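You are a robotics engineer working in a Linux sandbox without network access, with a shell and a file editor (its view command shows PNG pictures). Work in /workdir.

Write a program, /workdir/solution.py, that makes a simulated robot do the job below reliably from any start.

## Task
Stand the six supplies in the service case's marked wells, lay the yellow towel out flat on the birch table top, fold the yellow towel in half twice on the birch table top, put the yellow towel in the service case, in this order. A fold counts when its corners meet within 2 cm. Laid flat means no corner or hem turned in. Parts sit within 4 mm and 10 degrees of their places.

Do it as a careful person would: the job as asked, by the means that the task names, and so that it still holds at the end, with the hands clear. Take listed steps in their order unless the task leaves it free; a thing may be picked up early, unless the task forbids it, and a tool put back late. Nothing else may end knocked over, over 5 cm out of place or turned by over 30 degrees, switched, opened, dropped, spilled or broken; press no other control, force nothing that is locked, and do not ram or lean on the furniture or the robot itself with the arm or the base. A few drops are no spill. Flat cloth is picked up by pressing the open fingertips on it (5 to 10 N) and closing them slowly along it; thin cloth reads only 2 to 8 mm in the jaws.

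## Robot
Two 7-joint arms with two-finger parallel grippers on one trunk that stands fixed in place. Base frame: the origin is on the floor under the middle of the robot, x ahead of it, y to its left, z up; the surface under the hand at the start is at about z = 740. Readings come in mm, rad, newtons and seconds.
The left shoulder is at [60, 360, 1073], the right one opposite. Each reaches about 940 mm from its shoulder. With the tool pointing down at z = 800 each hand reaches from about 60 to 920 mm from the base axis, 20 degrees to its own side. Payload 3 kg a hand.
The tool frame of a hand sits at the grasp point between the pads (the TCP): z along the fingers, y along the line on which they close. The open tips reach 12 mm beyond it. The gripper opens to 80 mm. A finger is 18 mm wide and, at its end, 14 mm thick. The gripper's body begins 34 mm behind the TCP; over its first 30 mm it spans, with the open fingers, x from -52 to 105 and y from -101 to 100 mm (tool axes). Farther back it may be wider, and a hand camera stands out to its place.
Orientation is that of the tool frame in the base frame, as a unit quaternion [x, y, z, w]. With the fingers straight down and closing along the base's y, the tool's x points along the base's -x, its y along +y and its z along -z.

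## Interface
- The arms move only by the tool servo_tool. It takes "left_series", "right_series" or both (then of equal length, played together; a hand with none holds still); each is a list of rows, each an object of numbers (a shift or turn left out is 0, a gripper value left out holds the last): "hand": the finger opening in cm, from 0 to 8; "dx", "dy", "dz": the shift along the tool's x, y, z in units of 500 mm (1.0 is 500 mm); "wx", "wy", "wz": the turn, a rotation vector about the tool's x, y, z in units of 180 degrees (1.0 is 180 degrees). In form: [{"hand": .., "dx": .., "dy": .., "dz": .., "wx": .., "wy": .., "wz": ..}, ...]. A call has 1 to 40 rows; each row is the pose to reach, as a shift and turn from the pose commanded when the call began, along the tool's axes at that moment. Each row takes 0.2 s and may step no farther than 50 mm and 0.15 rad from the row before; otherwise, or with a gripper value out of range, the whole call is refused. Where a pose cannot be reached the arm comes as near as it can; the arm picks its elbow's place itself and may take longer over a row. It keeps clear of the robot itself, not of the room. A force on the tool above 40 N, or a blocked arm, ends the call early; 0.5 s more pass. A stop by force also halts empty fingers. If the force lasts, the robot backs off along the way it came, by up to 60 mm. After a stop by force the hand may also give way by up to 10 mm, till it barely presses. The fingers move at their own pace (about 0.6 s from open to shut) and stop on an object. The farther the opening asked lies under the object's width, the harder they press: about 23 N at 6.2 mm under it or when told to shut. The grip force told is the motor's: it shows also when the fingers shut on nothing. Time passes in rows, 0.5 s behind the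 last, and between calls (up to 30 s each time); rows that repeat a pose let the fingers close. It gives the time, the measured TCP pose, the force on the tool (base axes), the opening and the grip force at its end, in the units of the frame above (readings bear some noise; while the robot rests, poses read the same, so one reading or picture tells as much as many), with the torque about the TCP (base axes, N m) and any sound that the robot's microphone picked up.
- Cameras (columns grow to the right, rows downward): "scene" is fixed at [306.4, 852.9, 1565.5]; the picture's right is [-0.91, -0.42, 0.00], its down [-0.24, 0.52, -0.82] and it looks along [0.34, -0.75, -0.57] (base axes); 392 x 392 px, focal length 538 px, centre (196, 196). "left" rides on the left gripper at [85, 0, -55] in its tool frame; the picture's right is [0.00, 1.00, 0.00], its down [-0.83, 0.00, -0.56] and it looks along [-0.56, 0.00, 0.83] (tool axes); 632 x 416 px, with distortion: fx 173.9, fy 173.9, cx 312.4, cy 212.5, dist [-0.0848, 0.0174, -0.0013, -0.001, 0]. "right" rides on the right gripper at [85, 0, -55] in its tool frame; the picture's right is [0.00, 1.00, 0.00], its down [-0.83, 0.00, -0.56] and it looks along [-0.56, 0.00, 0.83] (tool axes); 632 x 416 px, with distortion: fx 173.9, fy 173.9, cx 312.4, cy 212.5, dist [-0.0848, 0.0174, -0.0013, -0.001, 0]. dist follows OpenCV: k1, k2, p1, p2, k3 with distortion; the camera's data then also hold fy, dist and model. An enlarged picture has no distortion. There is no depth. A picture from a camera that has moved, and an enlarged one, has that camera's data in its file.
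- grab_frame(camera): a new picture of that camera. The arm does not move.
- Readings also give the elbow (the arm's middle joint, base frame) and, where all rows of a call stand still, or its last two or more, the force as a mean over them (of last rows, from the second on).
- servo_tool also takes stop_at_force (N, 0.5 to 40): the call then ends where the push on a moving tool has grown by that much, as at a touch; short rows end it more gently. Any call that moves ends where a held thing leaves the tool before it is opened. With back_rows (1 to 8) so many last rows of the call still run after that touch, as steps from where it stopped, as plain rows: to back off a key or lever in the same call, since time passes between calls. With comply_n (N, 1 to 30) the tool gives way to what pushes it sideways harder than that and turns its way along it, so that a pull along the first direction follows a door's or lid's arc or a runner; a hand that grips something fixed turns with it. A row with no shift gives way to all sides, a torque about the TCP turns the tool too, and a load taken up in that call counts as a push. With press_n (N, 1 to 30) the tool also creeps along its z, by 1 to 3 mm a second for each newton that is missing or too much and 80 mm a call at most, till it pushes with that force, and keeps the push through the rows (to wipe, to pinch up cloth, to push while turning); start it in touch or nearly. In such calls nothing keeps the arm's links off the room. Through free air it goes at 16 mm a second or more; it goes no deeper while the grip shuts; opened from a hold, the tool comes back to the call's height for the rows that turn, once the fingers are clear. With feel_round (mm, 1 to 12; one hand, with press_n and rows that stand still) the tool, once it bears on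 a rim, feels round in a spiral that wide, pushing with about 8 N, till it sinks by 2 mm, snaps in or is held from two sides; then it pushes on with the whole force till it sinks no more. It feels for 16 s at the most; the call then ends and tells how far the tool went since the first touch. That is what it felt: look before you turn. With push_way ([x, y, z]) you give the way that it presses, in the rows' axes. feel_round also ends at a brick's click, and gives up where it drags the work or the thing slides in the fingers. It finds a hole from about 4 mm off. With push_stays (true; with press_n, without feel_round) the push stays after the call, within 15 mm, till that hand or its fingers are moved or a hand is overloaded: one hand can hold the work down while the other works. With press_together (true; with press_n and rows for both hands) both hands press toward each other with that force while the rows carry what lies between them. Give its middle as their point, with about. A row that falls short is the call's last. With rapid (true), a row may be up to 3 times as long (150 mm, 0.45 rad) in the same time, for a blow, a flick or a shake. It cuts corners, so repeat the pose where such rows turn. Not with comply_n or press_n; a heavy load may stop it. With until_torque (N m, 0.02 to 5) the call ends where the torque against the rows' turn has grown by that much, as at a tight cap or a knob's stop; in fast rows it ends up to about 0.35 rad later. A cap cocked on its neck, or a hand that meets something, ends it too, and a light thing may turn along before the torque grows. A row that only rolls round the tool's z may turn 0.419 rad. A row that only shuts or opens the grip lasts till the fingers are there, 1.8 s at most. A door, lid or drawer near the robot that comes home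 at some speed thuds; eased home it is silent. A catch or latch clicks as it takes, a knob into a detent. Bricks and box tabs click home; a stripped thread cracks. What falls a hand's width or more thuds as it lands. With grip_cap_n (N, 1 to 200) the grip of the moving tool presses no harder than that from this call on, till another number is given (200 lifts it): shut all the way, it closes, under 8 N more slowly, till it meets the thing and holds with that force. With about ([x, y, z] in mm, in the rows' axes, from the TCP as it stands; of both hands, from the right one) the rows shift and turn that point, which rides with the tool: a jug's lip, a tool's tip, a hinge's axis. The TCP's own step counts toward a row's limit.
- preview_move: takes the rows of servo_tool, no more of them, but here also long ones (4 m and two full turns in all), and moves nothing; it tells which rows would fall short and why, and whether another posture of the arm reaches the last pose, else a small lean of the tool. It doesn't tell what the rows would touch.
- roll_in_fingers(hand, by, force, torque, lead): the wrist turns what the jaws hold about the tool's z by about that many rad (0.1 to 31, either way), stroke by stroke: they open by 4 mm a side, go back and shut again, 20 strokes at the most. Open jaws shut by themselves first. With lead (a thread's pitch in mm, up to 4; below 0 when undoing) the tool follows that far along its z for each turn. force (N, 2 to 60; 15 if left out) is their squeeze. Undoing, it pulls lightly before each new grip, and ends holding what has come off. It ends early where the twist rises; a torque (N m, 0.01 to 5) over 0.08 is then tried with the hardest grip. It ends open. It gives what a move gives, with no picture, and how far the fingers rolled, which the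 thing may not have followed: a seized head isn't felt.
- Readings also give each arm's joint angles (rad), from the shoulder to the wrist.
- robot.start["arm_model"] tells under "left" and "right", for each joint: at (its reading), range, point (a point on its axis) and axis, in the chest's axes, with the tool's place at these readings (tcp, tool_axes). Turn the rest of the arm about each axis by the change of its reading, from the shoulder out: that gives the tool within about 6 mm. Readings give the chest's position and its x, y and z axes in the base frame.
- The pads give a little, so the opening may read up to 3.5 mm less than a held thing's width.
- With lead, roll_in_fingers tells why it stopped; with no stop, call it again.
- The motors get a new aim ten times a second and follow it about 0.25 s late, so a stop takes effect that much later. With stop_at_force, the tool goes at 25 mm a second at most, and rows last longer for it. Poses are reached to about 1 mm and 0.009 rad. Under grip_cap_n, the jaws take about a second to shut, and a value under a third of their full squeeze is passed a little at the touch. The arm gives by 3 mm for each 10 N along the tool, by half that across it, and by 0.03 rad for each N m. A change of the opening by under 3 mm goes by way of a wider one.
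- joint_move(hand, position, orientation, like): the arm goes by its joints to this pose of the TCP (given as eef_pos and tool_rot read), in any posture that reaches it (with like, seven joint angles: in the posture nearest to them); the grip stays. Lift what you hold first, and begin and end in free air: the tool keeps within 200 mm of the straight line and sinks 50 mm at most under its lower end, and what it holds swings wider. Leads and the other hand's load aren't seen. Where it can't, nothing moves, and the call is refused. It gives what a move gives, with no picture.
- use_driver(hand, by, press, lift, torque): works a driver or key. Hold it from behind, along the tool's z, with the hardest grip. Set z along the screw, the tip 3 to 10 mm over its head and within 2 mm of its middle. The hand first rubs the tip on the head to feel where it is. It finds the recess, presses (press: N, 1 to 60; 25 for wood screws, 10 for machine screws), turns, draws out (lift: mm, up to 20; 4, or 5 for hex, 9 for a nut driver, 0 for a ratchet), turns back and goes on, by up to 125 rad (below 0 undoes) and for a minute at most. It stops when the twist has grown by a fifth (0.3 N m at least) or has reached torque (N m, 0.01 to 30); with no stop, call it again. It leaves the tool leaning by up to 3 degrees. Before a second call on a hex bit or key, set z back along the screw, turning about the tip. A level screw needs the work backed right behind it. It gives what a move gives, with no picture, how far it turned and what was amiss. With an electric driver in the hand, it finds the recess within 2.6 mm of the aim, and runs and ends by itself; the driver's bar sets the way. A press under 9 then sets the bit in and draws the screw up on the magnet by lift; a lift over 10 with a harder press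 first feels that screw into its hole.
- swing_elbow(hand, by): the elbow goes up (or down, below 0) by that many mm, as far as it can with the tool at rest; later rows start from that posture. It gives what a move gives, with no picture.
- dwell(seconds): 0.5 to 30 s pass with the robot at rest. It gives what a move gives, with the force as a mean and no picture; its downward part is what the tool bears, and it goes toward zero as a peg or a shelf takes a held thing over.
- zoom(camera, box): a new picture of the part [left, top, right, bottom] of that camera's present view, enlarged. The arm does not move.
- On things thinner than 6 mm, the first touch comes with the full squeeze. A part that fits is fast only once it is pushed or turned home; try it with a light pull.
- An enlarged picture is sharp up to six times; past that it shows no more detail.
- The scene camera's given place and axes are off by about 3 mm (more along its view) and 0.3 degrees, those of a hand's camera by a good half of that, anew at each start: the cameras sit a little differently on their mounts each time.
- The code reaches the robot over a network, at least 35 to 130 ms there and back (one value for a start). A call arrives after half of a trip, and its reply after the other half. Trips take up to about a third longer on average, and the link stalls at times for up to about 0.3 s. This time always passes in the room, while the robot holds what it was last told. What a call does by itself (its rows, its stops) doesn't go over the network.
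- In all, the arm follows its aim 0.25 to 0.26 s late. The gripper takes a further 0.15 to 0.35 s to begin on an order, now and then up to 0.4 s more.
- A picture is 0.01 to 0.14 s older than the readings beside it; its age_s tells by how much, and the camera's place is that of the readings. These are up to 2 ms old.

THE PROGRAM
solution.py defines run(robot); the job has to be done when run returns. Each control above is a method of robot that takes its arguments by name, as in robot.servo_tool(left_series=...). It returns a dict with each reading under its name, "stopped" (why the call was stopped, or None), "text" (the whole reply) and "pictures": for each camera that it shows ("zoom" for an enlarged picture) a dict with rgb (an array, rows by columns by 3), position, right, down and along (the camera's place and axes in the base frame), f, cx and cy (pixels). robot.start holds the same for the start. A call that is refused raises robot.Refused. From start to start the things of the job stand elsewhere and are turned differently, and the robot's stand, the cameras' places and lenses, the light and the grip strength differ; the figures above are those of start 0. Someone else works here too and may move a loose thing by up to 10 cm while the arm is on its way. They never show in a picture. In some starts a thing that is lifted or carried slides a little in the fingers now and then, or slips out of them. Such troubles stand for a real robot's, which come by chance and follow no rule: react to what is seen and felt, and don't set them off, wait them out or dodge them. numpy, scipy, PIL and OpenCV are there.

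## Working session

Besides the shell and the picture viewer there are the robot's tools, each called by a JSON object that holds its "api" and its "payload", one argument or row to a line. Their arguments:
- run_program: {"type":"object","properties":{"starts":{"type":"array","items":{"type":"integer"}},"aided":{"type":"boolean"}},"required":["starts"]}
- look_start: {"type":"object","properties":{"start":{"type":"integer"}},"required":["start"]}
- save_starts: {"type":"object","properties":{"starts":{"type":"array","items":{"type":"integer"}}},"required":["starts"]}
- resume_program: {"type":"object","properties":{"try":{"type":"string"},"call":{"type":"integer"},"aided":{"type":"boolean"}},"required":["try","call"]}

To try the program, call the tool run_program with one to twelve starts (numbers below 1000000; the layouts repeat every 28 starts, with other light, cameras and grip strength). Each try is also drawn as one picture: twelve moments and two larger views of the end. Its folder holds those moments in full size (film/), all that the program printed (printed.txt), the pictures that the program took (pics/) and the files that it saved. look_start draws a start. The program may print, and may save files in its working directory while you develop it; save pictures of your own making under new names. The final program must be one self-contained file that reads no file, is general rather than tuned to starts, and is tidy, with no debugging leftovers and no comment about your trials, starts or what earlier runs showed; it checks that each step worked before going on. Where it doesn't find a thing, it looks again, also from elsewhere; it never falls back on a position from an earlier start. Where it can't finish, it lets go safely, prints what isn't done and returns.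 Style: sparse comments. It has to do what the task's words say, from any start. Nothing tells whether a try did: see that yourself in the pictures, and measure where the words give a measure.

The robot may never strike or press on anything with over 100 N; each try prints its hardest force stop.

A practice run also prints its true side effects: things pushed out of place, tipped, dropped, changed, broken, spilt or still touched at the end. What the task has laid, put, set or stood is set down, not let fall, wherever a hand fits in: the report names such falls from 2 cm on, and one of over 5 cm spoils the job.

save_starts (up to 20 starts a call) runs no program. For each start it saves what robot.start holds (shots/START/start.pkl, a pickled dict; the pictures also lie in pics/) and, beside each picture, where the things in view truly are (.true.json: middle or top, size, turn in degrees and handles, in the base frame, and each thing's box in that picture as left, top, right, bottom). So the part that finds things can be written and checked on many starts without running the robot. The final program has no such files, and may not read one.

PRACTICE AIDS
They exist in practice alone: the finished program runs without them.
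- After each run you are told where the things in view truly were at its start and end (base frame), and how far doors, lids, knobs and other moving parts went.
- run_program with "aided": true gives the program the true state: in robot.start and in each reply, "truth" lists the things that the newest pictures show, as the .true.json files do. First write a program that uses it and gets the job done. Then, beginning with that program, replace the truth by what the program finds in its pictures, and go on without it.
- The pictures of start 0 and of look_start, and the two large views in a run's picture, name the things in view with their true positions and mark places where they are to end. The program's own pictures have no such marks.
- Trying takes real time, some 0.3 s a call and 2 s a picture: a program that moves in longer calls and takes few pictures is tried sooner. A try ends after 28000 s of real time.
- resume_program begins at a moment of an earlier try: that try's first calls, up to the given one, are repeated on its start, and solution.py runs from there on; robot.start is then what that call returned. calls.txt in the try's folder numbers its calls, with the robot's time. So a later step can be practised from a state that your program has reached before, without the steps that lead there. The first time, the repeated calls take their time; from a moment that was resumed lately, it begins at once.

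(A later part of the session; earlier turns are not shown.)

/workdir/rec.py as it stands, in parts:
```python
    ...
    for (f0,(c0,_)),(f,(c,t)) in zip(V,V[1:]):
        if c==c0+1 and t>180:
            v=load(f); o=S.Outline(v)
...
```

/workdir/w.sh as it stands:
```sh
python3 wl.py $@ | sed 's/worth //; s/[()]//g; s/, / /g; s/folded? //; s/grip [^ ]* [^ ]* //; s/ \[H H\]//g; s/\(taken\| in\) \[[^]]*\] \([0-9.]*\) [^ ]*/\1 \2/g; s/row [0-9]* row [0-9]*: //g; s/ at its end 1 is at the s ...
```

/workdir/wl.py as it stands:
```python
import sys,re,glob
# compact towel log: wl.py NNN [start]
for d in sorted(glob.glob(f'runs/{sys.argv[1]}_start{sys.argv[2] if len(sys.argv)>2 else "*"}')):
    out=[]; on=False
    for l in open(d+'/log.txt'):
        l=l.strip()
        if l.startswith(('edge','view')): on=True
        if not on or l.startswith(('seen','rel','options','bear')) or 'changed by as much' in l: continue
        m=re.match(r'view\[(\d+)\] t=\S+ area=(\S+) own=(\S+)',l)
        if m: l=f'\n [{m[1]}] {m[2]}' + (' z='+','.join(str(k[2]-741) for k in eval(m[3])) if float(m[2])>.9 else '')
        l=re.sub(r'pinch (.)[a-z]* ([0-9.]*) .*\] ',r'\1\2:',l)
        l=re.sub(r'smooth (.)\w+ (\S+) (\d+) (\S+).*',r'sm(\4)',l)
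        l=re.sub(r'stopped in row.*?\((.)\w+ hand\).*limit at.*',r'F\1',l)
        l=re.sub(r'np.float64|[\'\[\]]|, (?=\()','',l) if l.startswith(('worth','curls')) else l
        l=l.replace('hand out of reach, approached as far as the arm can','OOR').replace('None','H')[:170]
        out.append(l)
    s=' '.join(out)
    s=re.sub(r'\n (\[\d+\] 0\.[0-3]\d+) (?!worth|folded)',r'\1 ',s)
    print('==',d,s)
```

{"api": "run_program", "payload": {
  "starts": [21,49,77,105,133,161,189,217],
  "aided": true
}}

```text
start 21: the program crashed; ended at 628 s after 261 calls; force stops 0; side effects: call towel is still touched; picture: runs/143_start21/film.png
truly, at the start (base frame, mm): air duster can middle [780.0, -188.0, 789.0], turned -66.0 degrees; screen cleaner bottle middle [798.0, -250.0, 781.0], turned -94.0 degrees; foam swab tube middle [758.0, -16.0, 782.0], turned -42.0 degrees; thermal paste jar middle [802.0, -304.0, 763.0], turned 58.0 degrees; fan oil bottle middle [762.0, -79.0, 773.0], turned 13.0 degrees; solder coil tube middle [826.0, -3.0, 776.0], turned -109.0 degrees; yellow towel middle [559.0, -451.0, 759.0], its own corners [[680.0, -468.0, 747.0], [618.0, -495.0, 741.0], [524.0, -527.0, 741.0], [504.0, -314.0, 742.0]], 30% lying open; birch table top top [661.0, -235.0, 740.0], turned 90.0 degrees; service case top [621.0, -203.0, 747.0], turned 90.0 degrees; amplifier knob middle [571.0, 55.0, 749.0], turned -65.0 degrees; amplifier knob middle [627.0, 55.0, 749.0], turned -110.0 degrees; service case middle [621.0, -160.0, 756.0], turned -90.0 degrees; fuse cap middle [683.0, 55.0, 753.0], turned -90.0 degrees; tube shield middle [739.0, 55.0, 771.0], turned -90.0 degrees; amplifier knob middle [571.0, 115.0, 749.0], turned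 -130.0 degrees; amplifier knob middle [627.0, 115.0, 749.0], turned -30.0 degrees
truly, at the end (base frame, mm): air duster can middle [780.0, -188.0, 789.0], turned -66.0 degrees; screen cleaner bottle middle [798.0, -250.0, 781.0], turned -94.0 degrees; foam swab tube middle [758.0, -16.0, 782.0], turned -42.0 degrees; thermal paste jar middle [802.0, -304.0, 763.0], turned 58.0 degrees; fan oil bottle middle [762.0, -79.0, 773.0], turned 13.0 degrees; solder coil tube middle [826.0, -3.0, 776.0], turned -109.0 degrees; yellow towel middle [188.0, 3.0, 858.0], its own corners [[169.0, -155.0, 788.0], [181.0, -143.0, 789.0], [209.0, 166.0, 798.0], [172.0, 156.0, 790.0]], 12% lying open; birch table top top [661.0, -235.0, 740.0], turned 90.0 degrees; service case top [621.0, -203.0, 747.0], turned 90.0 degrees; amplifier knob middle [571.0, 115.0, 749.0], turned -130.0 degrees; amplifier knob middle [571.0, 55.0, 749.0], turned -65.0 degrees
forced on
The towel lies flat.
Traceback (most recent call last):
  File "solution.py", line 1761, in run
    raise SystemError('practice build')
SystemError: practice build

start 49: the program crashed; ended at 621 s after 272 calls; force stops 12, the hardest at 40 N; side effects: call towel is still touched; picture: runs/143_start49/film.png
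truly, at the start (base frame, mm): air duster can middle [780.0, -188.0, 789.0], turned -66.0 degrees; screen cleaner bottle middle [798.0, -250.0, 781.0], turned -94.0 degrees; foam swab tube middle [758.0, -16.0, 782.0], turned -42.0 degrees; thermal paste jar middle [802.0, -304.0, 763.0], turned 58.0 degrees; fan oil bottle middle [762.0, -79.0, 773.0], turned 13.0 degrees; solder coil tube middle [826.0, -3.0, 776.0], turned -109.0 degrees; yellow towel middle [559.0, -451.0, 759.0], its own corners [[680.0, -468.0, 747.0], [618.0, -495.0, 741.0], [524.0, -527.0, 741.0], [504.0, -314.0, 742.0]], 30% lying open; birch table top top [661.0, -235.0, 740.0], turned 90.0 degrees; service case top [621.0, -203.0, 747.0], turned 90.0 degrees; tube shield middle [739.0, 55.0, 771.0], turned -90.0 degrees; fuse cap middle [683.0, 55.0, 753.0], turned -90.0 degrees; amplifier knob middle [627.0, 55.0, 749.0], turned -110.0 degrees; amplifier knob middle [571.0, 55.0, 749.0], turned -65.0 degrees; amplifier knob middle [627.0, 115.0, 749.0], turned -30.0 degrees; amplifier knob middle [571.0, 115.0, 749.0], turned -130.0 degrees; amplifier knob middle [683.0, 115.0, 749.0], turned -80.0 degrees
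truly, at the end (base frame, mm): air duster can middle [780.0, -188.0, 789.0], turned -66.0 degrees; screen cleaner bottle middle [798.0, -250.0, 781.0], turned -94.0 degrees; foam swab tube middle [758.0, -16.0, 782.0], turned -42.0 degrees; thermal paste jar middle [802.0, -304.0, 763.0], turned 58.0 degrees; fan oil bottle middle [762.0, -79.0, 773.0], turned 13.0 degrees; solder coil tube middle [826.0, -3.0, 776.0], turned -109.0 degrees; yellow towel middle [433.0, -463.0, 745.0], its own corners [[585.0, -622.0, 744.0], [304.0, -610.0, 741.0], [277.0, -313.0, 741.0], [557.0, -349.0, 741.0]], 83% lying open; birch table top top [661.0, -235.0, 740.0], turned 90.0 degrees; service case top [621.0, -203.0, 747.0], turned 90.0 degrees; service case middle [621.0, -160.0, 756.0], turned -90.0 degrees
Traceback (most recent call last):
  File "solution.py", line 1761, in run
    raise SystemError('practice build')
SystemError: practice build

start 77: the program crashed; ended at 406 s after 164 calls; force stops 0; side effects: none; picture: runs/143_start77/film.png
truly, at the start (base frame, mm): air duster can middle [780.0, -188.0, 789.0], turned -66.0 degrees; screen cleaner bottle middle [798.0, -250.0, 781.0], turned -94.0 degrees; foam swab tube middle [758.0, -16.0, 782.0], turned -42.0 degrees; thermal paste jar middle [802.0, -304.0, 763.0], turned 58.0 degrees; fan oil bottle middle [762.0, -79.0, 773.0], turned 13.0 degrees; solder coil tube middle [826.0, -3.0, 776.0], turned -109.0 degrees; yellow towel middle [559.0, -451.0, 759.0], its own corners [[680.0, -468.0, 747.0], [618.0, -495.0, 741.0], [524.0, -527.0, 741.0], [504.0, -314.0, 742.0]], 30% lying open; birch table top top [661.0, -235.0, 740.0], turned 90.0 degrees; service case top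 [621.0, -203.0, 747.0], turned 90.0 degrees; amplifier knob middle [571.0, 55.0, 749.0], turned -65.0 degrees; amplifier knob middle [627.0, 55.0, 749.0], turned -110.0 degrees; amplifier knob middle [571.0, 115.0, 749.0], turned -130.0 degrees; amplifier knob middle [627.0, 115.0, 749.0], turned -30.0 degrees; fuse cap middle [683.0, 55.0, 753.0], turned -90.0 degrees; tube shield middle [739.0, 55.0, 771.0], turned -90.0 degrees; amplifier knob middle [683.0, 115.0, 749.0], turned -80.0 degrees
truly, at the end (base frame, mm): air duster can middle [780.0, -188.0, 789.0], turned -66.0 degrees; screen cleaner bottle middle [798.0, -250.0, 781.0], turned -94.0 degrees; foam swab tube middle [758.0, -16.0, 782.0], turned -42.0 degrees; thermal paste jar middle [802.0, -304.0, 763.0], turned 58.0 degrees; fan oil bottle middle [762.0, -79.0, 773.0], turned 13.0 degrees; solder coil tube middle [826.0, -3.0, 776.0], turned -109.0 degrees; yellow towel middle [338.0, -1.0, 742.0], its own corners [[266.0, 159.0, 741.0], [264.0, -159.0, 741.0], [265.0, -161.0, 743.0], [265.0, 157.0, 745.0]], 53% lying open; birch table top top [661.0, -235.0, 740.0], turned 90.0 degrees; service case top [621.0, -203.0, 747.0], turned 90.0 degrees; amplifier knob middle [571.0, 55.0, 749.0], turned -65.0 degrees; cartridge fuse middle [595.0, 527.0, 760.0], turned 90.0 degrees; pilot bulb middle [595.0, 633.0, 763.0], turned -90.0 degrees; amplifier knob middle [571.0, 115.0, 749.0], turned -130.0 degrees; preamp tube middle [649.0, 527.0, 782.0], turned -10.0 degrees; amplifier knob middle [627.0, 55.0, 749.0], turned -110.0 degrees; preamp tube middle [649.0, 633.0, 782.0], turned -50.0 degrees
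The towel lies flat.
The fold is not neat, so the towel is laid out again.
False
Traceback (most recent call last):
  File "solution.py", line 1761, in run
    raise SystemError('practice build')
SystemError: practice build

start 105: the program crashed; ended at 622 s after 271 calls; force stops 10, the hardest at 40 N; side effects: call towel is still touched; picture: runs/143_start105/film.png
truly, at the start (base frame, mm): air duster can middle [780.0, -188.0, 789.0], turned -66.0 degrees; screen cleaner bottle middle [798.0, -250.0, 781.0], turned -94.0 degrees; foam swab tube middle [758.0, -16.0, 782.0], turned -42.0 degrees; thermal paste jar middle [802.0, -304.0, 763.0], turned 58.0 degrees; fan oil bottle middle [762.0, -79.0, 773.0], turned 13.0 degrees; solder coil tube middle [826.0, -3.0, 776.0], turned -109.0 degrees; yellow towel middle [559.0, -451.0, 759.0], its own corners [[680.0, -468.0, 747.0], [618.0, -495.0, 741.0], [524.0, -527.0, 741.0], [504.0, -314.0, 742.0]], 30% lying open; birch table top top [661.0, -235.0, 740.0], turned 90.0 degrees; service case top [621.0, -203.0, 747.0], turned 90.0 degrees; tube shield middle [739.0, 55.0, 771.0], turned -90.0 degrees; fuse cap middle [683.0, 55.0, 753.0], turned -90.0 degrees; amplifier knob middle [627.0, 55.0, 749.0], turned -110.0 degrees; service case middle [621.0, -160.0, 756.0], turned -90.0 degrees; amplifier knob middle [571.0, 55.0, 749.0], turned -65.0 degrees; tube shield middle [795.0, 55.0, 771.0], turned -90.0 degrees; amplifier knob middle [627.0, 115.0, 749.0], turned -30.0 degrees
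truly, at the end (base frame, mm): air duster can middle [780.0, -188.0, 789.0], turned -66.0 degrees; screen cleaner bottle middle [798.0, -250.0, 781.0], turned -94.0 degrees; foam swab tube middle [758.0, -16.0, 782.0], turned -42.0 degrees; thermal paste jar middle [802.0, -304.0, 763.0], turned 58.0 degrees; fan oil bottle middle [762.0, -79.0, 773.0], turned 13.0 degrees; solder coil tube middle [826.0, -3.0, 776.0], turned -109.0 degrees; yellow towel middle [411.0, -88.0, 753.0], its own corners [[421.0, -226.0, 762.0], [357.0, 69.0, 758.0], [433.0, -23.0, 741.0], [422.0, -264.0, 741.0]], 31% lying open; birch table top top [661.0, -235.0, 740.0], turned 90.0 degrees; service case top [583.0, -174.0, 747.0], turned 75.0 degrees; service case middle [594.0, -132.0, 756.0], turned -105.0 degrees; amplifier knob middle [571.0, 55.0, 749.0], turned -65.0 degrees; cartridge fuse middle [595.0, 527.0, 760.0], turned 90.0 degrees; pilot bulb middle [595.0, 633.0, 763.0], turned -90.0 degrees; preamp tube middle [649.0, 527.0, 782.0], turned -10.0 degrees; amplifier knob middle [627.0, 55.0, 749.0], turned -110.0 degrees; preamp tube middle [649.0, 633.0, 782.0], turned -50.0 degrees
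Traceback (most recent call last):
  File "solution.py", line 1761, in run
    raise SystemError('practice build')
SystemError: practice build

start 133: the program crashed; ended at 623 s after 264 calls; force stops 3, the hardest at 40 N; side effects: call towel is still touched; picture: runs/143_start133/film.png
truly, at the start (base frame, mm): air duster can middle [780.0, -188.0, 789.0], turned -66.0 degrees; screen cleaner bottle middle [798.0, -250.0, 781.0], turned -94.0 degrees; foam swab tube middle [758.0, -16.0, 782.0], turned -42.0 degrees; thermal paste jar middle [802.0, -304.0, 763.0], turned 58.0 degrees; fan oil bottle middle [762.0, -79.0, 773.0], turned 13.0 degrees; solder coil tube middle [826.0, -3.0, 776.0], turned -109.0 degrees; yellow towel middle [559.0, -451.0, 759.0], its own corners [[680.0, -468.0, 747.0], [618.0, -495.0, 741.0], [524.0, -527.0, 741.0], [504.0, -314.0, 742.0]], 30% lying open; birch table top top [661.0, -235.0, 740.0], turned 90.0 degrees; service case top [621.0, -203.0, 747.0], turned 90.0 degrees; amplifier knob middle [571.0, 55.0, 749.0], turned -65.0 degrees; amplifier knob middle [627.0, 55.0, 749.0], turned -110.0 degrees; fuse cap middle [683.0, 55.0, 753.0], turned -90.0 degrees; tube shield middle [739.0, 55.0, 771.0], turned -90.0 degrees; service case middle [621.0, -160.0, 756.0], turned -90.0 degrees; amplifier knob middle [571.0, 115.0, 749.0], turned -130.0 degrees; amplifier knob middle [627.0, 115.0, 749.0], turned -30.0 degrees
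truly, at the end (base frame, mm): air duster can middle [780.0, -188.0, 789.0], turned -66.0 degrees; screen cleaner bottle middle [798.0, -250.0, 781.0], turned -94.0 degrees; foam swab tube middle [758.0, -16.0, 782.0], turned -42.0 degrees; thermal paste jar middle [802.0, -304.0, 763.0], turned 58.0 degrees; fan oil bottle middle [762.0, -79.0, 773.0], turned 13.0 degrees; solder coil tube middle [826.0, -3.0, 776.0], turned -109.0 degrees; yellow towel middle [210.0, -45.0, 955.0], its own corners [[216.0, -30.0, 822.0], [206.0, 166.0, 1010.0], [207.0, -40.0, 816.0], [203.0, -253.0, 980.0]], 15% lying open; birch table top top [661.0, -235.0, 740.0], turned 90.0 degrees; service case top [621.0, -203.0, 747.0], turned 90.0 degrees; amplifier knob middle [571.0, 115.0, 749.0], turned -130.0 degrees; amplifier knob middle [571.0, 55.0, 749.0], turned -65.0 degrees
Traceback (most recent call last):
  File "solution.py", line 1761, in run
    raise SystemError('practice build')
SystemError: practice build

start 161: the program crashed; ended at 623 s after 267 calls; force stops 4, the hardest at 40 N; side effects: call towel is still touched; picture: runs/143_start161/film.png
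truly, at the start (base frame, mm): air duster can middle [780.0, -188.0, 789.0], turned -66.0 degrees; screen cleaner bottle middle [798.0, -250.0, 781.0], turned -94.0 degrees; foam swab tube middle [758.0, -16.0, 782.0], turned -42.0 degrees; thermal paste jar middle [802.0, -304.0, 763.0], turned 58.0 degrees; fan oil bottle middle [762.0, -79.0, 773.0], turned 13.0 degrees; solder coil tube middle [826.0, -3.0, 776.0], turned -109.0 degrees; yellow towel middle [559.0, -451.0, 759.0], its own corners [[680.0, -468.0, 747.0], [618.0, -495.0, 741.0], [524.0, -527.0, 741.0], [504.0, -314.0, 742.0]], 30% lying open; birch table top top [661.0, -235.0, 740.0], turned 90.0 degrees; service case top [621.0, -203.0, 747.0], turned 90.0 degrees; tube shield middle [739.0, 55.0, 771.0], turned -90.0 degrees; amplifier knob middle [627.0, 55.0, 749.0], turned -110.0 degrees; fuse cap middle [683.0, 55.0, 753.0], turned -90.0 degrees; amplifier knob middle [571.0, 55.0, 749.0], turned -65.0 degrees; amplifier knob middle [627.0, 115.0, 749.0], turned -30.0 degrees; amplifier knob middle [571.0, 115.0, 749.0], turned -130.0 degrees; service case middle [621.0, -160.0, 756.0], turned -90.0 degrees
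truly, at the end (base frame, mm): air duster can middle [780.0, -188.0, 789.0], turned -66.0 degrees; screen cleaner bottle middle [798.0, -250.0, 781.0], turned -94.0 degrees; foam swab tube middle [758.0, -16.0, 782.0], turned -42.0 degrees; thermal paste jar middle [802.0, -304.0, 763.0], turned 58.0 degrees; fan oil bottle middle [762.0, -79.0, 773.0], turned 13.0 degrees; solder coil tube middle [826.0, -3.0, 776.0], turned -109.0 degrees; yellow towel middle [628.0, -475.0, 964.0], its own corners [[617.0, -351.0, 1030.0], [637.0, -365.0, 836.0], [661.0, -613.0, 807.0], [624.0, -625.0, 1039.0]], 14% lying open; birch table top top [661.0, -235.0, 740.0], turned 90.0 degrees; service case top [621.0, -203.0, 747.0], turned 90.0 degrees; blue t-shirt middle [506.0, -854.0, 781.0], its own corners (two of the hem, then the upper outer ends) [[370.0, -810.0, 742.0], [506.0, -836.0, 741.0], [420.0, -930.0, 743.0], [436.0, -775.0, 741.0]], the middle of its top edge [645.0, -862.0, 749.0], 13% lying open; service case middle [621.0, -160.0, 756.0], turned -90.0 degrees
Traceback (most recent call last):
  File "solution.py", line 1761, in run
    raise SystemError('practice build')
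SystemError: practice build

start 189: the program crashed; ended at 625 s after 260 calls; force stops 0; side effects: none; picture: runs/143_start189/film.png
truly, at the start (base frame, mm): air duster can middle [780.0, -188.0, 789.0], turned -66.0 degrees; screen cleaner bottle middle [798.0, -250.0, 781.0], turned -94.0 degrees; foam swab tube middle [758.0, -16.0, 782.0], turned -42.0 degrees; thermal paste jar middle [802.0, -304.0, 763.0], turned 58.0 degrees; fan oil bottle middle [762.0, -79.0, 773.0], turned 13.0 degrees; solder coil tube middle [826.0, -3.0, 776.0], turned -109.0 degrees; yellow towel middle [559.0, -451.0, 759.0], its own corners [[680.0, -468.0, 747.0], [618.0, -495.0, 741.0], [524.0, -527.0, 741.0], [504.0, -314.0, 742.0]], 30% lying open; birch table top top [661.0, -235.0, 740.0], turned 90.0 degrees; service case top [621.0, -203.0, 747.0], turned 90.0 degrees; amplifier knob middle [571.0, 55.0, 749.0], turned -65.0 degrees; amplifier knob middle [627.0, 55.0, 749.0], turned -110.0 degrees; tube shield middle [739.0, 55.0, 771.0], turned -90.0 degrees; fuse cap middle [683.0, 55.0, 753.0], turned -90.0 degrees; service case middle [621.0, -160.0, 756.0], turned -90.0 degrees; amplifier knob middle [571.0, 115.0, 749.0], turned -130.0 degrees; amplifier knob middle [627.0, 115.0, 749.0], turned -30.0 degrees
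truly, at the end (base frame, mm): air duster can middle [780.0, -188.0, 789.0], turned -66.0 degrees; screen cleaner bottle middle [798.0, -250.0, 781.0], turned -94.0 degrees; foam swab tube middle [758.0, -16.0, 782.0], turned -42.0 degrees; thermal paste jar middle [802.0, -304.0, 763.0], turned 58.0 degrees; fan oil bottle middle [762.0, -79.0, 773.0], turned 13.0 degrees; solder coil tube middle [826.0, -3.0, 776.0], turned -109.0 degrees; yellow towel middle [420.0, -476.0, 744.0], its own corners [[578.0, -628.0, 741.0], [265.0, -628.0, 752.0], [310.0, -326.0, 741.0], [527.0, -338.0, 741.0]], 89% lying open; birch table top top [661.0, -235.0, 740.0], turned 90.0 degrees; service case top [621.0, -203.0, 747.0], turned 90.0 degrees; blue t-shirt middle [506.0, -854.0, 781.0], its own corners (two of the hem, then the upper outer ends) [[370.0, -810.0, 742.0], [506.0, -836.0, 741.0], [420.0, -930.0, 743.0], [436.0, -775.0, 741.0]], the middle of its top edge [645.0, -862.0, 749.0], 13% lying open; cartridge fuse middle [595.0, 527.0, 760.0], turned 90.0 degrees; pilot bulb middle [595.0, 633.0, 763.0], turned -90.0 degrees; preamp tube middle [649.0, 527.0, 782.0], turned -10.0 degrees; preamp tube middle [649.0, 633.0, 782.0], turned -50.0 degrees; power tube middle [703.0, 527.0, 796.0], turned -125.0 degrees; tube block middle [676.0, 580.0, 750.0], turned -90.0 degrees
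Traceback (most recent call last):
  File "solution.py", line 1761, in run
    raise SystemError('practice build')
SystemError: practice build

start 217: the program crashed; ended at 623 s after 262 calls; force stops 2, the hardest at 40 N; side effects: call towel is still touched; picture: runs/143_start217/film.png
truly, at the start (base frame, mm): air duster can middle [780.0, -188.0, 789.0], turned -66.0 degrees; screen cleaner bottle middle [798.0, -250.0, 781.0], turned -94.0 degrees; foam swab tube middle [758.0, -16.0, 782.0], turned -42.0 degrees; thermal paste jar middle [802.0, -304.0, 763.0], turned 58.0 degrees; fan oil bottle middle [762.0, -79.0, 773.0], turned 13.0 degrees; solder coil tube middle [826.0, -3.0, 776.0], turned -109.0 degrees; yellow towel middle [559.0, -451.0, 759.0], its own corners [[680.0, -468.0, 747.0], [618.0, -495.0, 741.0], [524.0, -527.0, 741.0], [504.0, -314.0, 742.0]], 30% lying open; birch table top top [661.0, -235.0, 740.0], turned 90.0 degrees; service case top [621.0, -203.0, 747.0], turned 90.0 degrees; preamp tube middle [649.0, 527.0, 782.0], turned -10.0 degrees; preamp tube middle [649.0, 633.0, 782.0], turned -50.0 degrees; power tube middle [703.0, 527.0, 796.0], turned -125.0 degrees; preamp tube middle [703.0, 580.0, 782.0], turned -90.0 degrees; tube block middle [676.0, 580.0, 750.0], turned -90.0 degrees; filter capacitor middle [703.0, 633.0, 784.0], turned -60.0 degrees; tube amplifier chassis middle [641.0, 315.0, 799.0], turned -90.0 degrees
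truly, at the end (base frame, mm): air duster can middle [780.0, -188.0, 789.0], turned -66.0 degrees; screen cleaner bottle middle [798.0, -250.0, 781.0], turned -94.0 degrees; foam swab tube middle [758.0, -16.0, 782.0], turned -42.0 degrees; thermal paste jar middle [802.0, -304.0, 763.0], turned 58.0 degrees; fan oil bottle middle [762.0, -79.0, 773.0], turned 13.0 degrees; solder coil tube middle [826.0, -3.0, 776.0], turned -109.0 degrees; yellow towel middle [432.0, -293.0, 957.0], its own corners [[414.0, -445.0, 1057.0], [428.0, -441.0, 811.0], [469.0, -146.0, 814.0], [417.0, -136.0, 1069.0]], 13% lying open; birch table top top [661.0, -235.0, 740.0], turned 90.0 degrees; service case top [621.0, -203.0, 747.0], turned 90.0 degrees; service case middle [621.0, -160.0, 756.0], turned -90.0 degrees; amplifier knob middle [571.0, 55.0, 749.0], turned -65.0 degrees; amplifier knob middle [627.0, 55.0, 749.0], turned -110.0 degrees; amplifier knob middle [571.0, 115.0, 749.0], turned -130.0 degrees
Traceback (most recent call last):
  File "solution.py", line 1761, in run
    raise SystemError('practice build')
SystemError: practice build
```

```bash
cd /workdir && cp solution_142.py solution.py; sh w.sh 143 | cut -c1-230
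```

```text
== runs/143_start105 edge 236.0 247.44143608080248 
 [13] 0.300 c2:77 0.4c1:30 -0.6c0:4 0.5c3:2 0.7 3 90 118 l0.06:2.2 
 [30] 0.495 r6:2.9 taut 379 1.9 2.8 [22 H] 
 [46] 0.526 
 [49] 0.535 l3.5:3.1 taut 244 3.1 3.1 
 [76] 0.568 c1:2 0.9c2:111 0.6c3:3 0.7c0:16 0.5 2 189 199 r0.11:1.5 
 [87] 0.442 l6:3.1 taut 395 2.9 1.5 [H 0] 
 [103] 0.558 
 [106] 0.559 r3.5:2.4 taut 294 2.6 2.3 
 [131] 0.951 z=2,0,3,0 c0:1 0.3c1:5 0.6c2:2 1.0c3:1 1.0 2 287 292 
 [134] 0.950 z=2,0,3,0 c0:0 0.2c1:5 0.6c2:2 0.9c3:0 0.9 2 286 293 [137] left OOR: the arm would meet the other arm; short by 6.0 mm and 0.0 rad REFUSED joint_move it found no way there; nothing moved [138] left OOR: the arm would 
 [163] 0.654 
 [178] 0.670 c1:2 0.8c2:1 0.9c3:9 0.2c0:7 0.8 2 196 209 r4:0.0 [205] Fr [207] Fr [210] Fr [213] Fr [215] Fr [217] Fr [218] Fr [220] Fr [222] Fr [223] Fr r10:6.9 [236] 0.298 
 [245] 0.305 c1:17 -0.1c2:2 -0.6c3:1 0.9c0:118 0.8 3 72 67 r4:2.7 
== runs/143_start133 edge 236.0 245.46279596322483 
 [15] 0.299 c2:78 0.3c1:31 -0.6c0:3 0.4c3:2 0.7 4 91 118 l0.08:1.9 
 [31] 0.498 r6:2.7 taut 369 2.0 2.6 [22 H] 
 [46] 0.509 l3.5:0.0 l6:0.1 l10:3.3 taut 217 3.3 2.5 [0 H] 
 [85] 0.564 c1:4 0.7c2:61 0.8c3:1 0.7c0:18 -0.5 4 208 226 r4:3.8 [110] 0.307 [116] Fl [118] Fl [120] Fl l8:4.8 taut 353 4.7 4.1 [0 0] 
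 [135] 0.493 
 [138] 0.502 r3.5:0.2 r6:3.1 taut 250 4.1 2.9 [0 H] 
 [170] 0.696 c1:1 0.9c2:3 0.7c3:61 -1.3c0:12 -0.2 4 218 235 r4:1.9 
 [200] 0.476 l6:3.2 taut 391 3.2 2.0 [H 0] 
 [215] 0.468 
 [218] 0.477 r3.5:4.1 taut 265 3.0 3.8 
 [243] 0.467 c0:3 0.5c1:8 -0.1c3:24 0.7c3:23 -0.8 3 36 45 r0.11:2.1 [254] 0.399 l6:3.3 taut 395 2.8 2.1 [0 0] 
== runs/143_start161 edge 234.0 245.8995476960277 
 [17] 0.299 c2:77 0.4c1:34 -0.6c0:5 0.5c3:4 0.7 3 90 118 l0.06:2.1 
 [35] 0.430 r6:2.7 taut 374 1.8 2.7 [22 H] 
 [51] 0.687 
 [54] 0.652 l3.5:2.3 taut 256 2.3 2.7 [0 H] 
 [80] 0.895 c1:2 0.7c2:4 1.0c3:61 0.4c0:4 0.8 1 247 253 r4:2.8 [111] 0.384 l6:3.1 taut 400 3.1 2.9 [0 0] 
 [127] 0.492 
 [130] 0.489 r3.5:1.4 taut 267 2.5 1.4 [0 H] 
 [155] 0.616 c3:3 0.9c0:3 0.6c1:71 0.0c2:3 0.7 2 194 200 r0.11:1.9 [166] 0.383 [172] Fl [174] Fl [175] Fl [177] Fl l8:3.9 taut 394 3.8 1.9 [0 0] 
 [192] 0.451 r3.5:2.3 taut 248 3.7 2.3 [0 H] 
 [222] 0.549 c3:37 0.8c2:2 0.9c1:2 0.9c0:74 0.8 1 156 152 r0.02:2.5 [242] 0.311 l6:3.3 taut 389 3.4 2.2 [H 0] 
 [257] 0.466 r3.5:10.1 taut 265 3.3 7.0 
== runs/143_start189 edge 236.0 246.360332438937 
 [13] 0.300 c2:76 0.4c1:31 -0.6c0:3 0.5c3:1 0.7 3 90 118 l0.06:1.9 
 [30] 0.535 r6:3.0 taut 381 1.9 3.0 [22 H] 
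 [46] 0.526 
 [49] 0.535 l3.5:0.0 l6:2.9 taut 240 2.8 2.6 
 [81] 0.590 c1:4 0.9c2:113 0.6c3:2 0.7c0:4 0.7 1 185 196 r0.11:1.5 
 [92] 0.400 l6:2.2 taut 321 1.9 1.6 [0 0] 
 [107] 0.478 
 [110] 0.502 r3.5:6.3 taut 253 1.9 6.1 [0 H] 
 [138] 0.749 c2:28 0.7c1:4 0.8c0:2 0.6c3:32 -1.2 2 230 252 hem -1 -55 230 r6:7.4 [152] left OOR: the arm would meet the other arm; short by 19.0 mm and 0.035 rad 
 [159] 0.719 c2:29 0.7c1:3 0.9c0:1 0.7c3:23 -0.6 2 217 241 r4:2.9 
 [190] 0.424 l6:2.9 taut 400 2.9 3.2 [0 22] 
 [205] 0.499 r3.5:2.9 taut 280 2.9 2.7 [0 H] 
 [230] 0.828 c1:3 0.9c0:4 0.2c3:29 0.7c2:12 -0.4 2 248 241 hem -1 -9 305 r6:3.1 l6:4.3 taut 276 3.8 3.1 
== runs/143_start21 edge 236.0 246.18677296395873 
 [13] 0.300 c2:78 0.4c1:27 -0.4c0:17 -0.7c3:3 0.7 4 90 117 l0.06:2.1 [30] 0.384 r6:2.6 taut 368 1.9 2.6 [22 H] 
 [46] 0.525 
 [49] 0.529 l3.5:0.2 l6:3.1 taut 238 3.1 2.6 
 [81] 0.678 c1:2 0.8c2:94 0.6c3:3 0.7c0:2 0.9 1 201 209 r4:2.8 
 [111] 0.440 l6:2.9 taut 364 2.4 2.7 [H 0] 
 [126] 0.423 r3.5:10.4 taut 223 2.4 10.0 
 [152] 0.428 c1:26 -0.3c0:6 -0.6c2:68 0.8 2 257 260 [154] left OOR: the arm would meet the other arm; short by 20.0 mm and 0.017 rad REFUSED joint_move it found no way there; nothing moved l0.11:3.1 [165] 0.317 r6:2.4 taut 350 3.2
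 [181] 0.422 l3.5:3.0 taut 239 1.9 2.5 [H 0] [194] stopped in row 10 left hand: the held thing left the tool; the commanded pose is now the measured one [195] stopped in row 1 left hand: the held thing left the tool; the commanded
 [212] 0.879 c0:2 0.8c1:39 -0.7c2:3 0.5c3:16 0.0 3 245 260 hem -1 4 298 r6:2.9 l6:2.5 taut 290 2.5 2.8 
 [246] 1.010 z=10,0,0,12 c0:2 0.9c1:4 0.5c2:3 0.7c3:7 0.8 0 308 313 curls c0:2 9c1:4 10c2:3 3c3:7 12 l6:2.6 r6:2.2 [[41,-45,54],[12,-27,11]] 
== runs/143_start217 edge 236.0 245.7035312372172 
 [13] 0.299 c2:79 0.4c1:30 -0.5c0:4 0.5c3:3 0.7 4 87 115 l0.06:5.5 
 [30] 0.430 r6:2.4 taut 382 1.6 2.9 [22 H] 
 [45] 0.498 l3.5:0.1 l6:2.4 taut 236 2.4 2.6 
 [77] 0.690 c1:11 -0.1c2:108 0.8c3:9 0.9c0:0 0.9 2 201 204 r0.11:3.5 
 [89] 0.428 l6:3.2 taut 351 3.1 3.3 [H 0] 
 [104] 0.487 
 [107] 0.508 r3.5:2.5 taut 267 3.1 2.5 
 [132] 0.828 c0:2 0.9c1:4 0.6c2:110 0.3c3:5 0.7 1 192 207 hem -1 2 316 [141] Fr [142] Fr r6:2.8 l6:3.3 taut 279 3.3 2.8 
 [172] 0.873 c0:3 1.0c1:4 0.6c2:81 0.8c3:8 0.6 0 229 237 hem -1 5 317 r6:2.9 l6:3.1 taut 279 3.1 3.1 
 [210] 0.795 c0:2 0.5c1:4 0.7c2:76 0.7c3:10 0.5 0 230 240 hem -1 3 317 r6:3.1 l6:3.2 taut 278 3.2 2.8 
 [244] 0.865 c0:2 0.9c1:4 0.6c2:78 0.8c3:10 0.4 1 231 239 hem -1 3 315 r6:3.2 l6:3.1 
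== runs/143_start49 edge 238.0 245.89717869091652 
 [14] 0.299 c2:76 0.4c1:28 -0.4c0:2 0.5c3:1 0.7 4 86 115 l0.08:1.9 
 [30] 0.510 r6:3.0 taut 384 1.9 2.4 [22 H] 
 [46] 0.493 l3.5:2.4 taut 247 2.4 2.6 
 [74] 0.914 z=0,9,22,0 c1:1 0.9c0:2 0.8c3:31 -0.2c2:9 -0.5 3 282 284 r0.02:2.5 
 [94] 0.408 l6:3.6 taut 400 3.6 2.5 [0 0] 
 [109] 0.530 r3.5:0.1 r6:3.4 taut 253 3.8 3.6 [0 H] 
 [141] 0.352 c3:30 -0.4c0:7 -0.6c2:40 -0.8c2:5 -0.5 5 43 47 r0.11:2.8 [153] 0.378 [158] Fl [160] Fl [162] Fl [164] Fl [170] Fl [172] Fl [174] Fl [181] Fl [190] Fl [192] Fl [194] Fl [195] Fl 
 [203] 0.377 c2:3 -0.8c3:49 0.8c0:7 -0.9 3 212 205 r0.11:2.1 [216] 0.347 l6:3.1 taut 397 3.2 2.0 [0 -45] 
 [231] 0.511 r3.5:7.3 taut 273 3.0 2.6 [0 H] 
 [257] 0.863 c1:4 0.7c0:3 0.9c3:13 -0.4c2:3 0.8 2 277 275 hem -1 2 294 r6:2.6 
== runs/143_start77 edge 234.0 246.20963640877818 
 [13] 0.301 c2:80 0.4c1:30 -0.6c0:4 0.4c3:4 0.7 4 89 117 l0.06:2.0 
 [30] 0.499 r6:2.7 taut 380 2.0 2.7 [22 H] 
 [46] 0.519 
 [49] 0.528 l3.5:0.0 l6:2.5 taut 251 2.5 2.9 
 [80] 0.707 c1:32 0.2c2:98 0.7c3:4 0.6c0:3 0.8 2 202 210 r0.11:2.7 [91] 0.377 l6:3.3 taut 387 2.7 2.7 [H 0] 
 [106] 0.573 
 [109] 0.567 r3.5:0.1 r6:2.9 taut 296 2.9 2.9 
 [141] 1.010 z=0,13,1,2 c2:3 0.9c1:1 0.9c0:4 0.8c3:3 0.9 0 314 315 curls c2:3 -3c1:1 11c0:4 0c3:3 1 l6:2.7 r6:2.8 [[27,-30,46],[-19,37,14]] 
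 [164] 0.508 [160.5 319.9] 0.97 14.5 pairs=[318,318,3,5,320,316] END 164
```

```bash
cd /workdir && sed -i 's/and t>180/and t>40/' rec.py && for s in 21 49 77 105 133 161 189 217; do python3 rec.py 143 $s & done; wait; python3 - <<'E'
from PIL import Image
import numpy as np
rows=[]
for s in (21,49,77,105,133,161,189,217):
    im=np.array(Image.open(f'/workdir/v/rec{s}.png'))
    t=[im[i:i+177,j:j+177] for i in range(0,im.shape[0],177) for j in range(0,1770,177)]
    t=[a for a in t if a.any()][:5]
    rows.append(np.hstack(t+[t[0]*0]*(5-len(t))))
Image.fromarray(np.hstack([np.vstack(rows[:4]),np.vstack(rows[4:])])).save('/workdir/v/a.png')
E
grep -n -A22 "view\[134\]" runs/143_start105/log.txt | cut -c1-260; grep -A8 "view\[152\]" runs/143_start21/log.txt | cut -c1-260;  grep -A9 "view\[153\]" runs/143_start49/log.txt | cut -c1-260; grep -A7 "view\[178\]" runs/143_start105/log.txt | cut -c1-260
```

```text
49:view[134] t=332.2 area=0.950 own=[[234,-636,743],[516,-692,741],[576,-382,744],[263,-330,741]] open=0.95 top=763.0 
50-  worth [('c0:0', 0.2), ('c1:5', 0.6), ('c2:2', 0.9), ('c3:0', 0.9)] 2 286 293
51-  options [(-2.4, -1, -5)]
52-   [137] left hand out of reach, approached as far as the arm can: row 29 (row 29: the arm would meet the other arm; short by 6.0 mm and 0.0 rad)
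53-   REFUSED joint_move it found no way there; nothing moved
54-   [138] left hand out of reach, approached as far as the arm can: row 2 (row 2: the arm would meet the other arm; short by 17.0 mm and 0.017 rad)
55-  seen [ 264. -332.] c3:2
56-   [151] left hand out of reach, approached as far as the arm can: row 3 (row 3: the arm would meet the other arm; short by 31.0 mm and 0.0 rad)
57-   REFUSED joint_move it found no way there; nothing moved
58-   [152] left hand out of reach, approached as far as the arm can: row 1 (row 1: the arm would meet the other arm; short by 21.0 mm and 0.0 rad)
59-  seen [ 263. -332.] c3:3
60- pinch left 4 [-47.  -0.   0.] [ 289. -359.  754.] 2.5
61-   [157] left hand out of reach, approached as far as the arm can: row 4 (row 4: the arm would meet the other arm; short by 7.0 mm and 0.0 rad)
62-   [158] left hand out of reach, approached as far as the arm can: row 1 (row 1: the arm would meet the other arm; short by 26.0 mm and 0.0 rad)
63-   [159] left hand out of reach, approached as far as the arm can: row 1 (row 1: the arm would meet the other arm; short by 19.0 mm and 0.0 rad)
64-view[163] t=391.8 area=0.654 own=[[227,254,685],[236,-54,664],[471,-37,743],[414,263,751]] open=0.69 top=776.0 
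65-  seen [235. -61.] c1:7
66-view[178] t=426.9 area=0.670 own=[[234,254,683],[236,-55,664],[471,-37,743],[423,266,741]] open=0.7 top=772.0 
67-  worth [('c1:2', 0.8), ('c2:1', 0.9), ('c3:9', 0.2), ('c0:7', 0.8)] 2 196 209
68-  options [(-0.4, -1, 0)]
69-  seen [234. -62.] c1:7
70-  seen [234. -64.] c1:9
71- pinch right 4 [66. -0.  0.] [284. -32. 754.] 0.0
view[152] t=357.9 area=0.428 own=[[568,-552,754],[281,-570,745],[272,-401,762],[275,-567,744]] open=0.44 top=769.0 
  worth [('c1:26', -0.3), ('c0:6', -0.6), ('c2:68', 0.8)] 2 257 260
  options [(-1.0, -1, 10)]
   [154] left hand out of reach, approached as far as the arm can: row 30 (row 30: the arm would meet the other arm; short by 20.0 mm and 0.017 rad)
   REFUSED joint_move it found no way there; nothing moved
  seen [ 259. -336.] c2:67
 pinch left 0.11 [] 3.1
view[165] t=395.3 area=0.317 own=[[315,-86,741],[419,42,741],[391,213,744],[378,56,741]] open=0.31 top=782.0 
  seen [318. -86.] c0:3
view[153] t=375.8 area=0.378 own=[[311,140,764],[411,-28,741],[427,-275,757],[435,5,741]] open=0.37 top=776.0 
  seen [311. 131.] c0:9
   [158] stopped in row 5 (left hand): the force on the tool passed its limit at 40 N (the readings are from after the stop); the commanded pose is now the measured one
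  bear [(752.3, 6.65)]
   [160] stopped in row 1 (left hand): the force on the tool passed its limit at 40 N (the readings are from after the stop); the commanded pose is now the measured one
   [162] stopped in row 1 (left hand): the force on the tool passed its limit at 40 N (the readings are from after the stop); the commanded pose is now the measured one
   [164] stopped in row 1 (left hand): the force on the tool passed its limit at 40 N (the readings are from after the stop); the commanded pose is now the measured one
  seen [305. 132.] c0:7
   [170] stopped in row 1 (left hand): the force on the tool passed its limit at 40 N (the readings are from after the stop); the commanded pose is now the measured one
   [172] stopped in row 1 (left hand): the force on the tool passed its limit at 40 N (the readings are from after the stop); the commanded pose is now the measured one
view[178] t=426.9 area=0.670 own=[[234,254,683],[236,-55,664],[471,-37,743],[423,266,741]] open=0.7 top=772.0 
  worth [('c1:2', 0.8), ('c2:1', 0.9), ('c3:9', 0.2), ('c0:7', 0.8)] 2 196 209
  options [(-0.4, -1, 0)]
  seen [234. -62.] c1:7
  seen [234. -64.] c1:9
 pinch right 4 [66. -0.  0.] [284. -32. 754.] 0.0
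  seen [233. -59.] c1:11
   [205] stopped in row 5 (right hand): the force on the tool passed its limit at 40 N (the readings are from after the stop); the commanded pose is now the measured one
```

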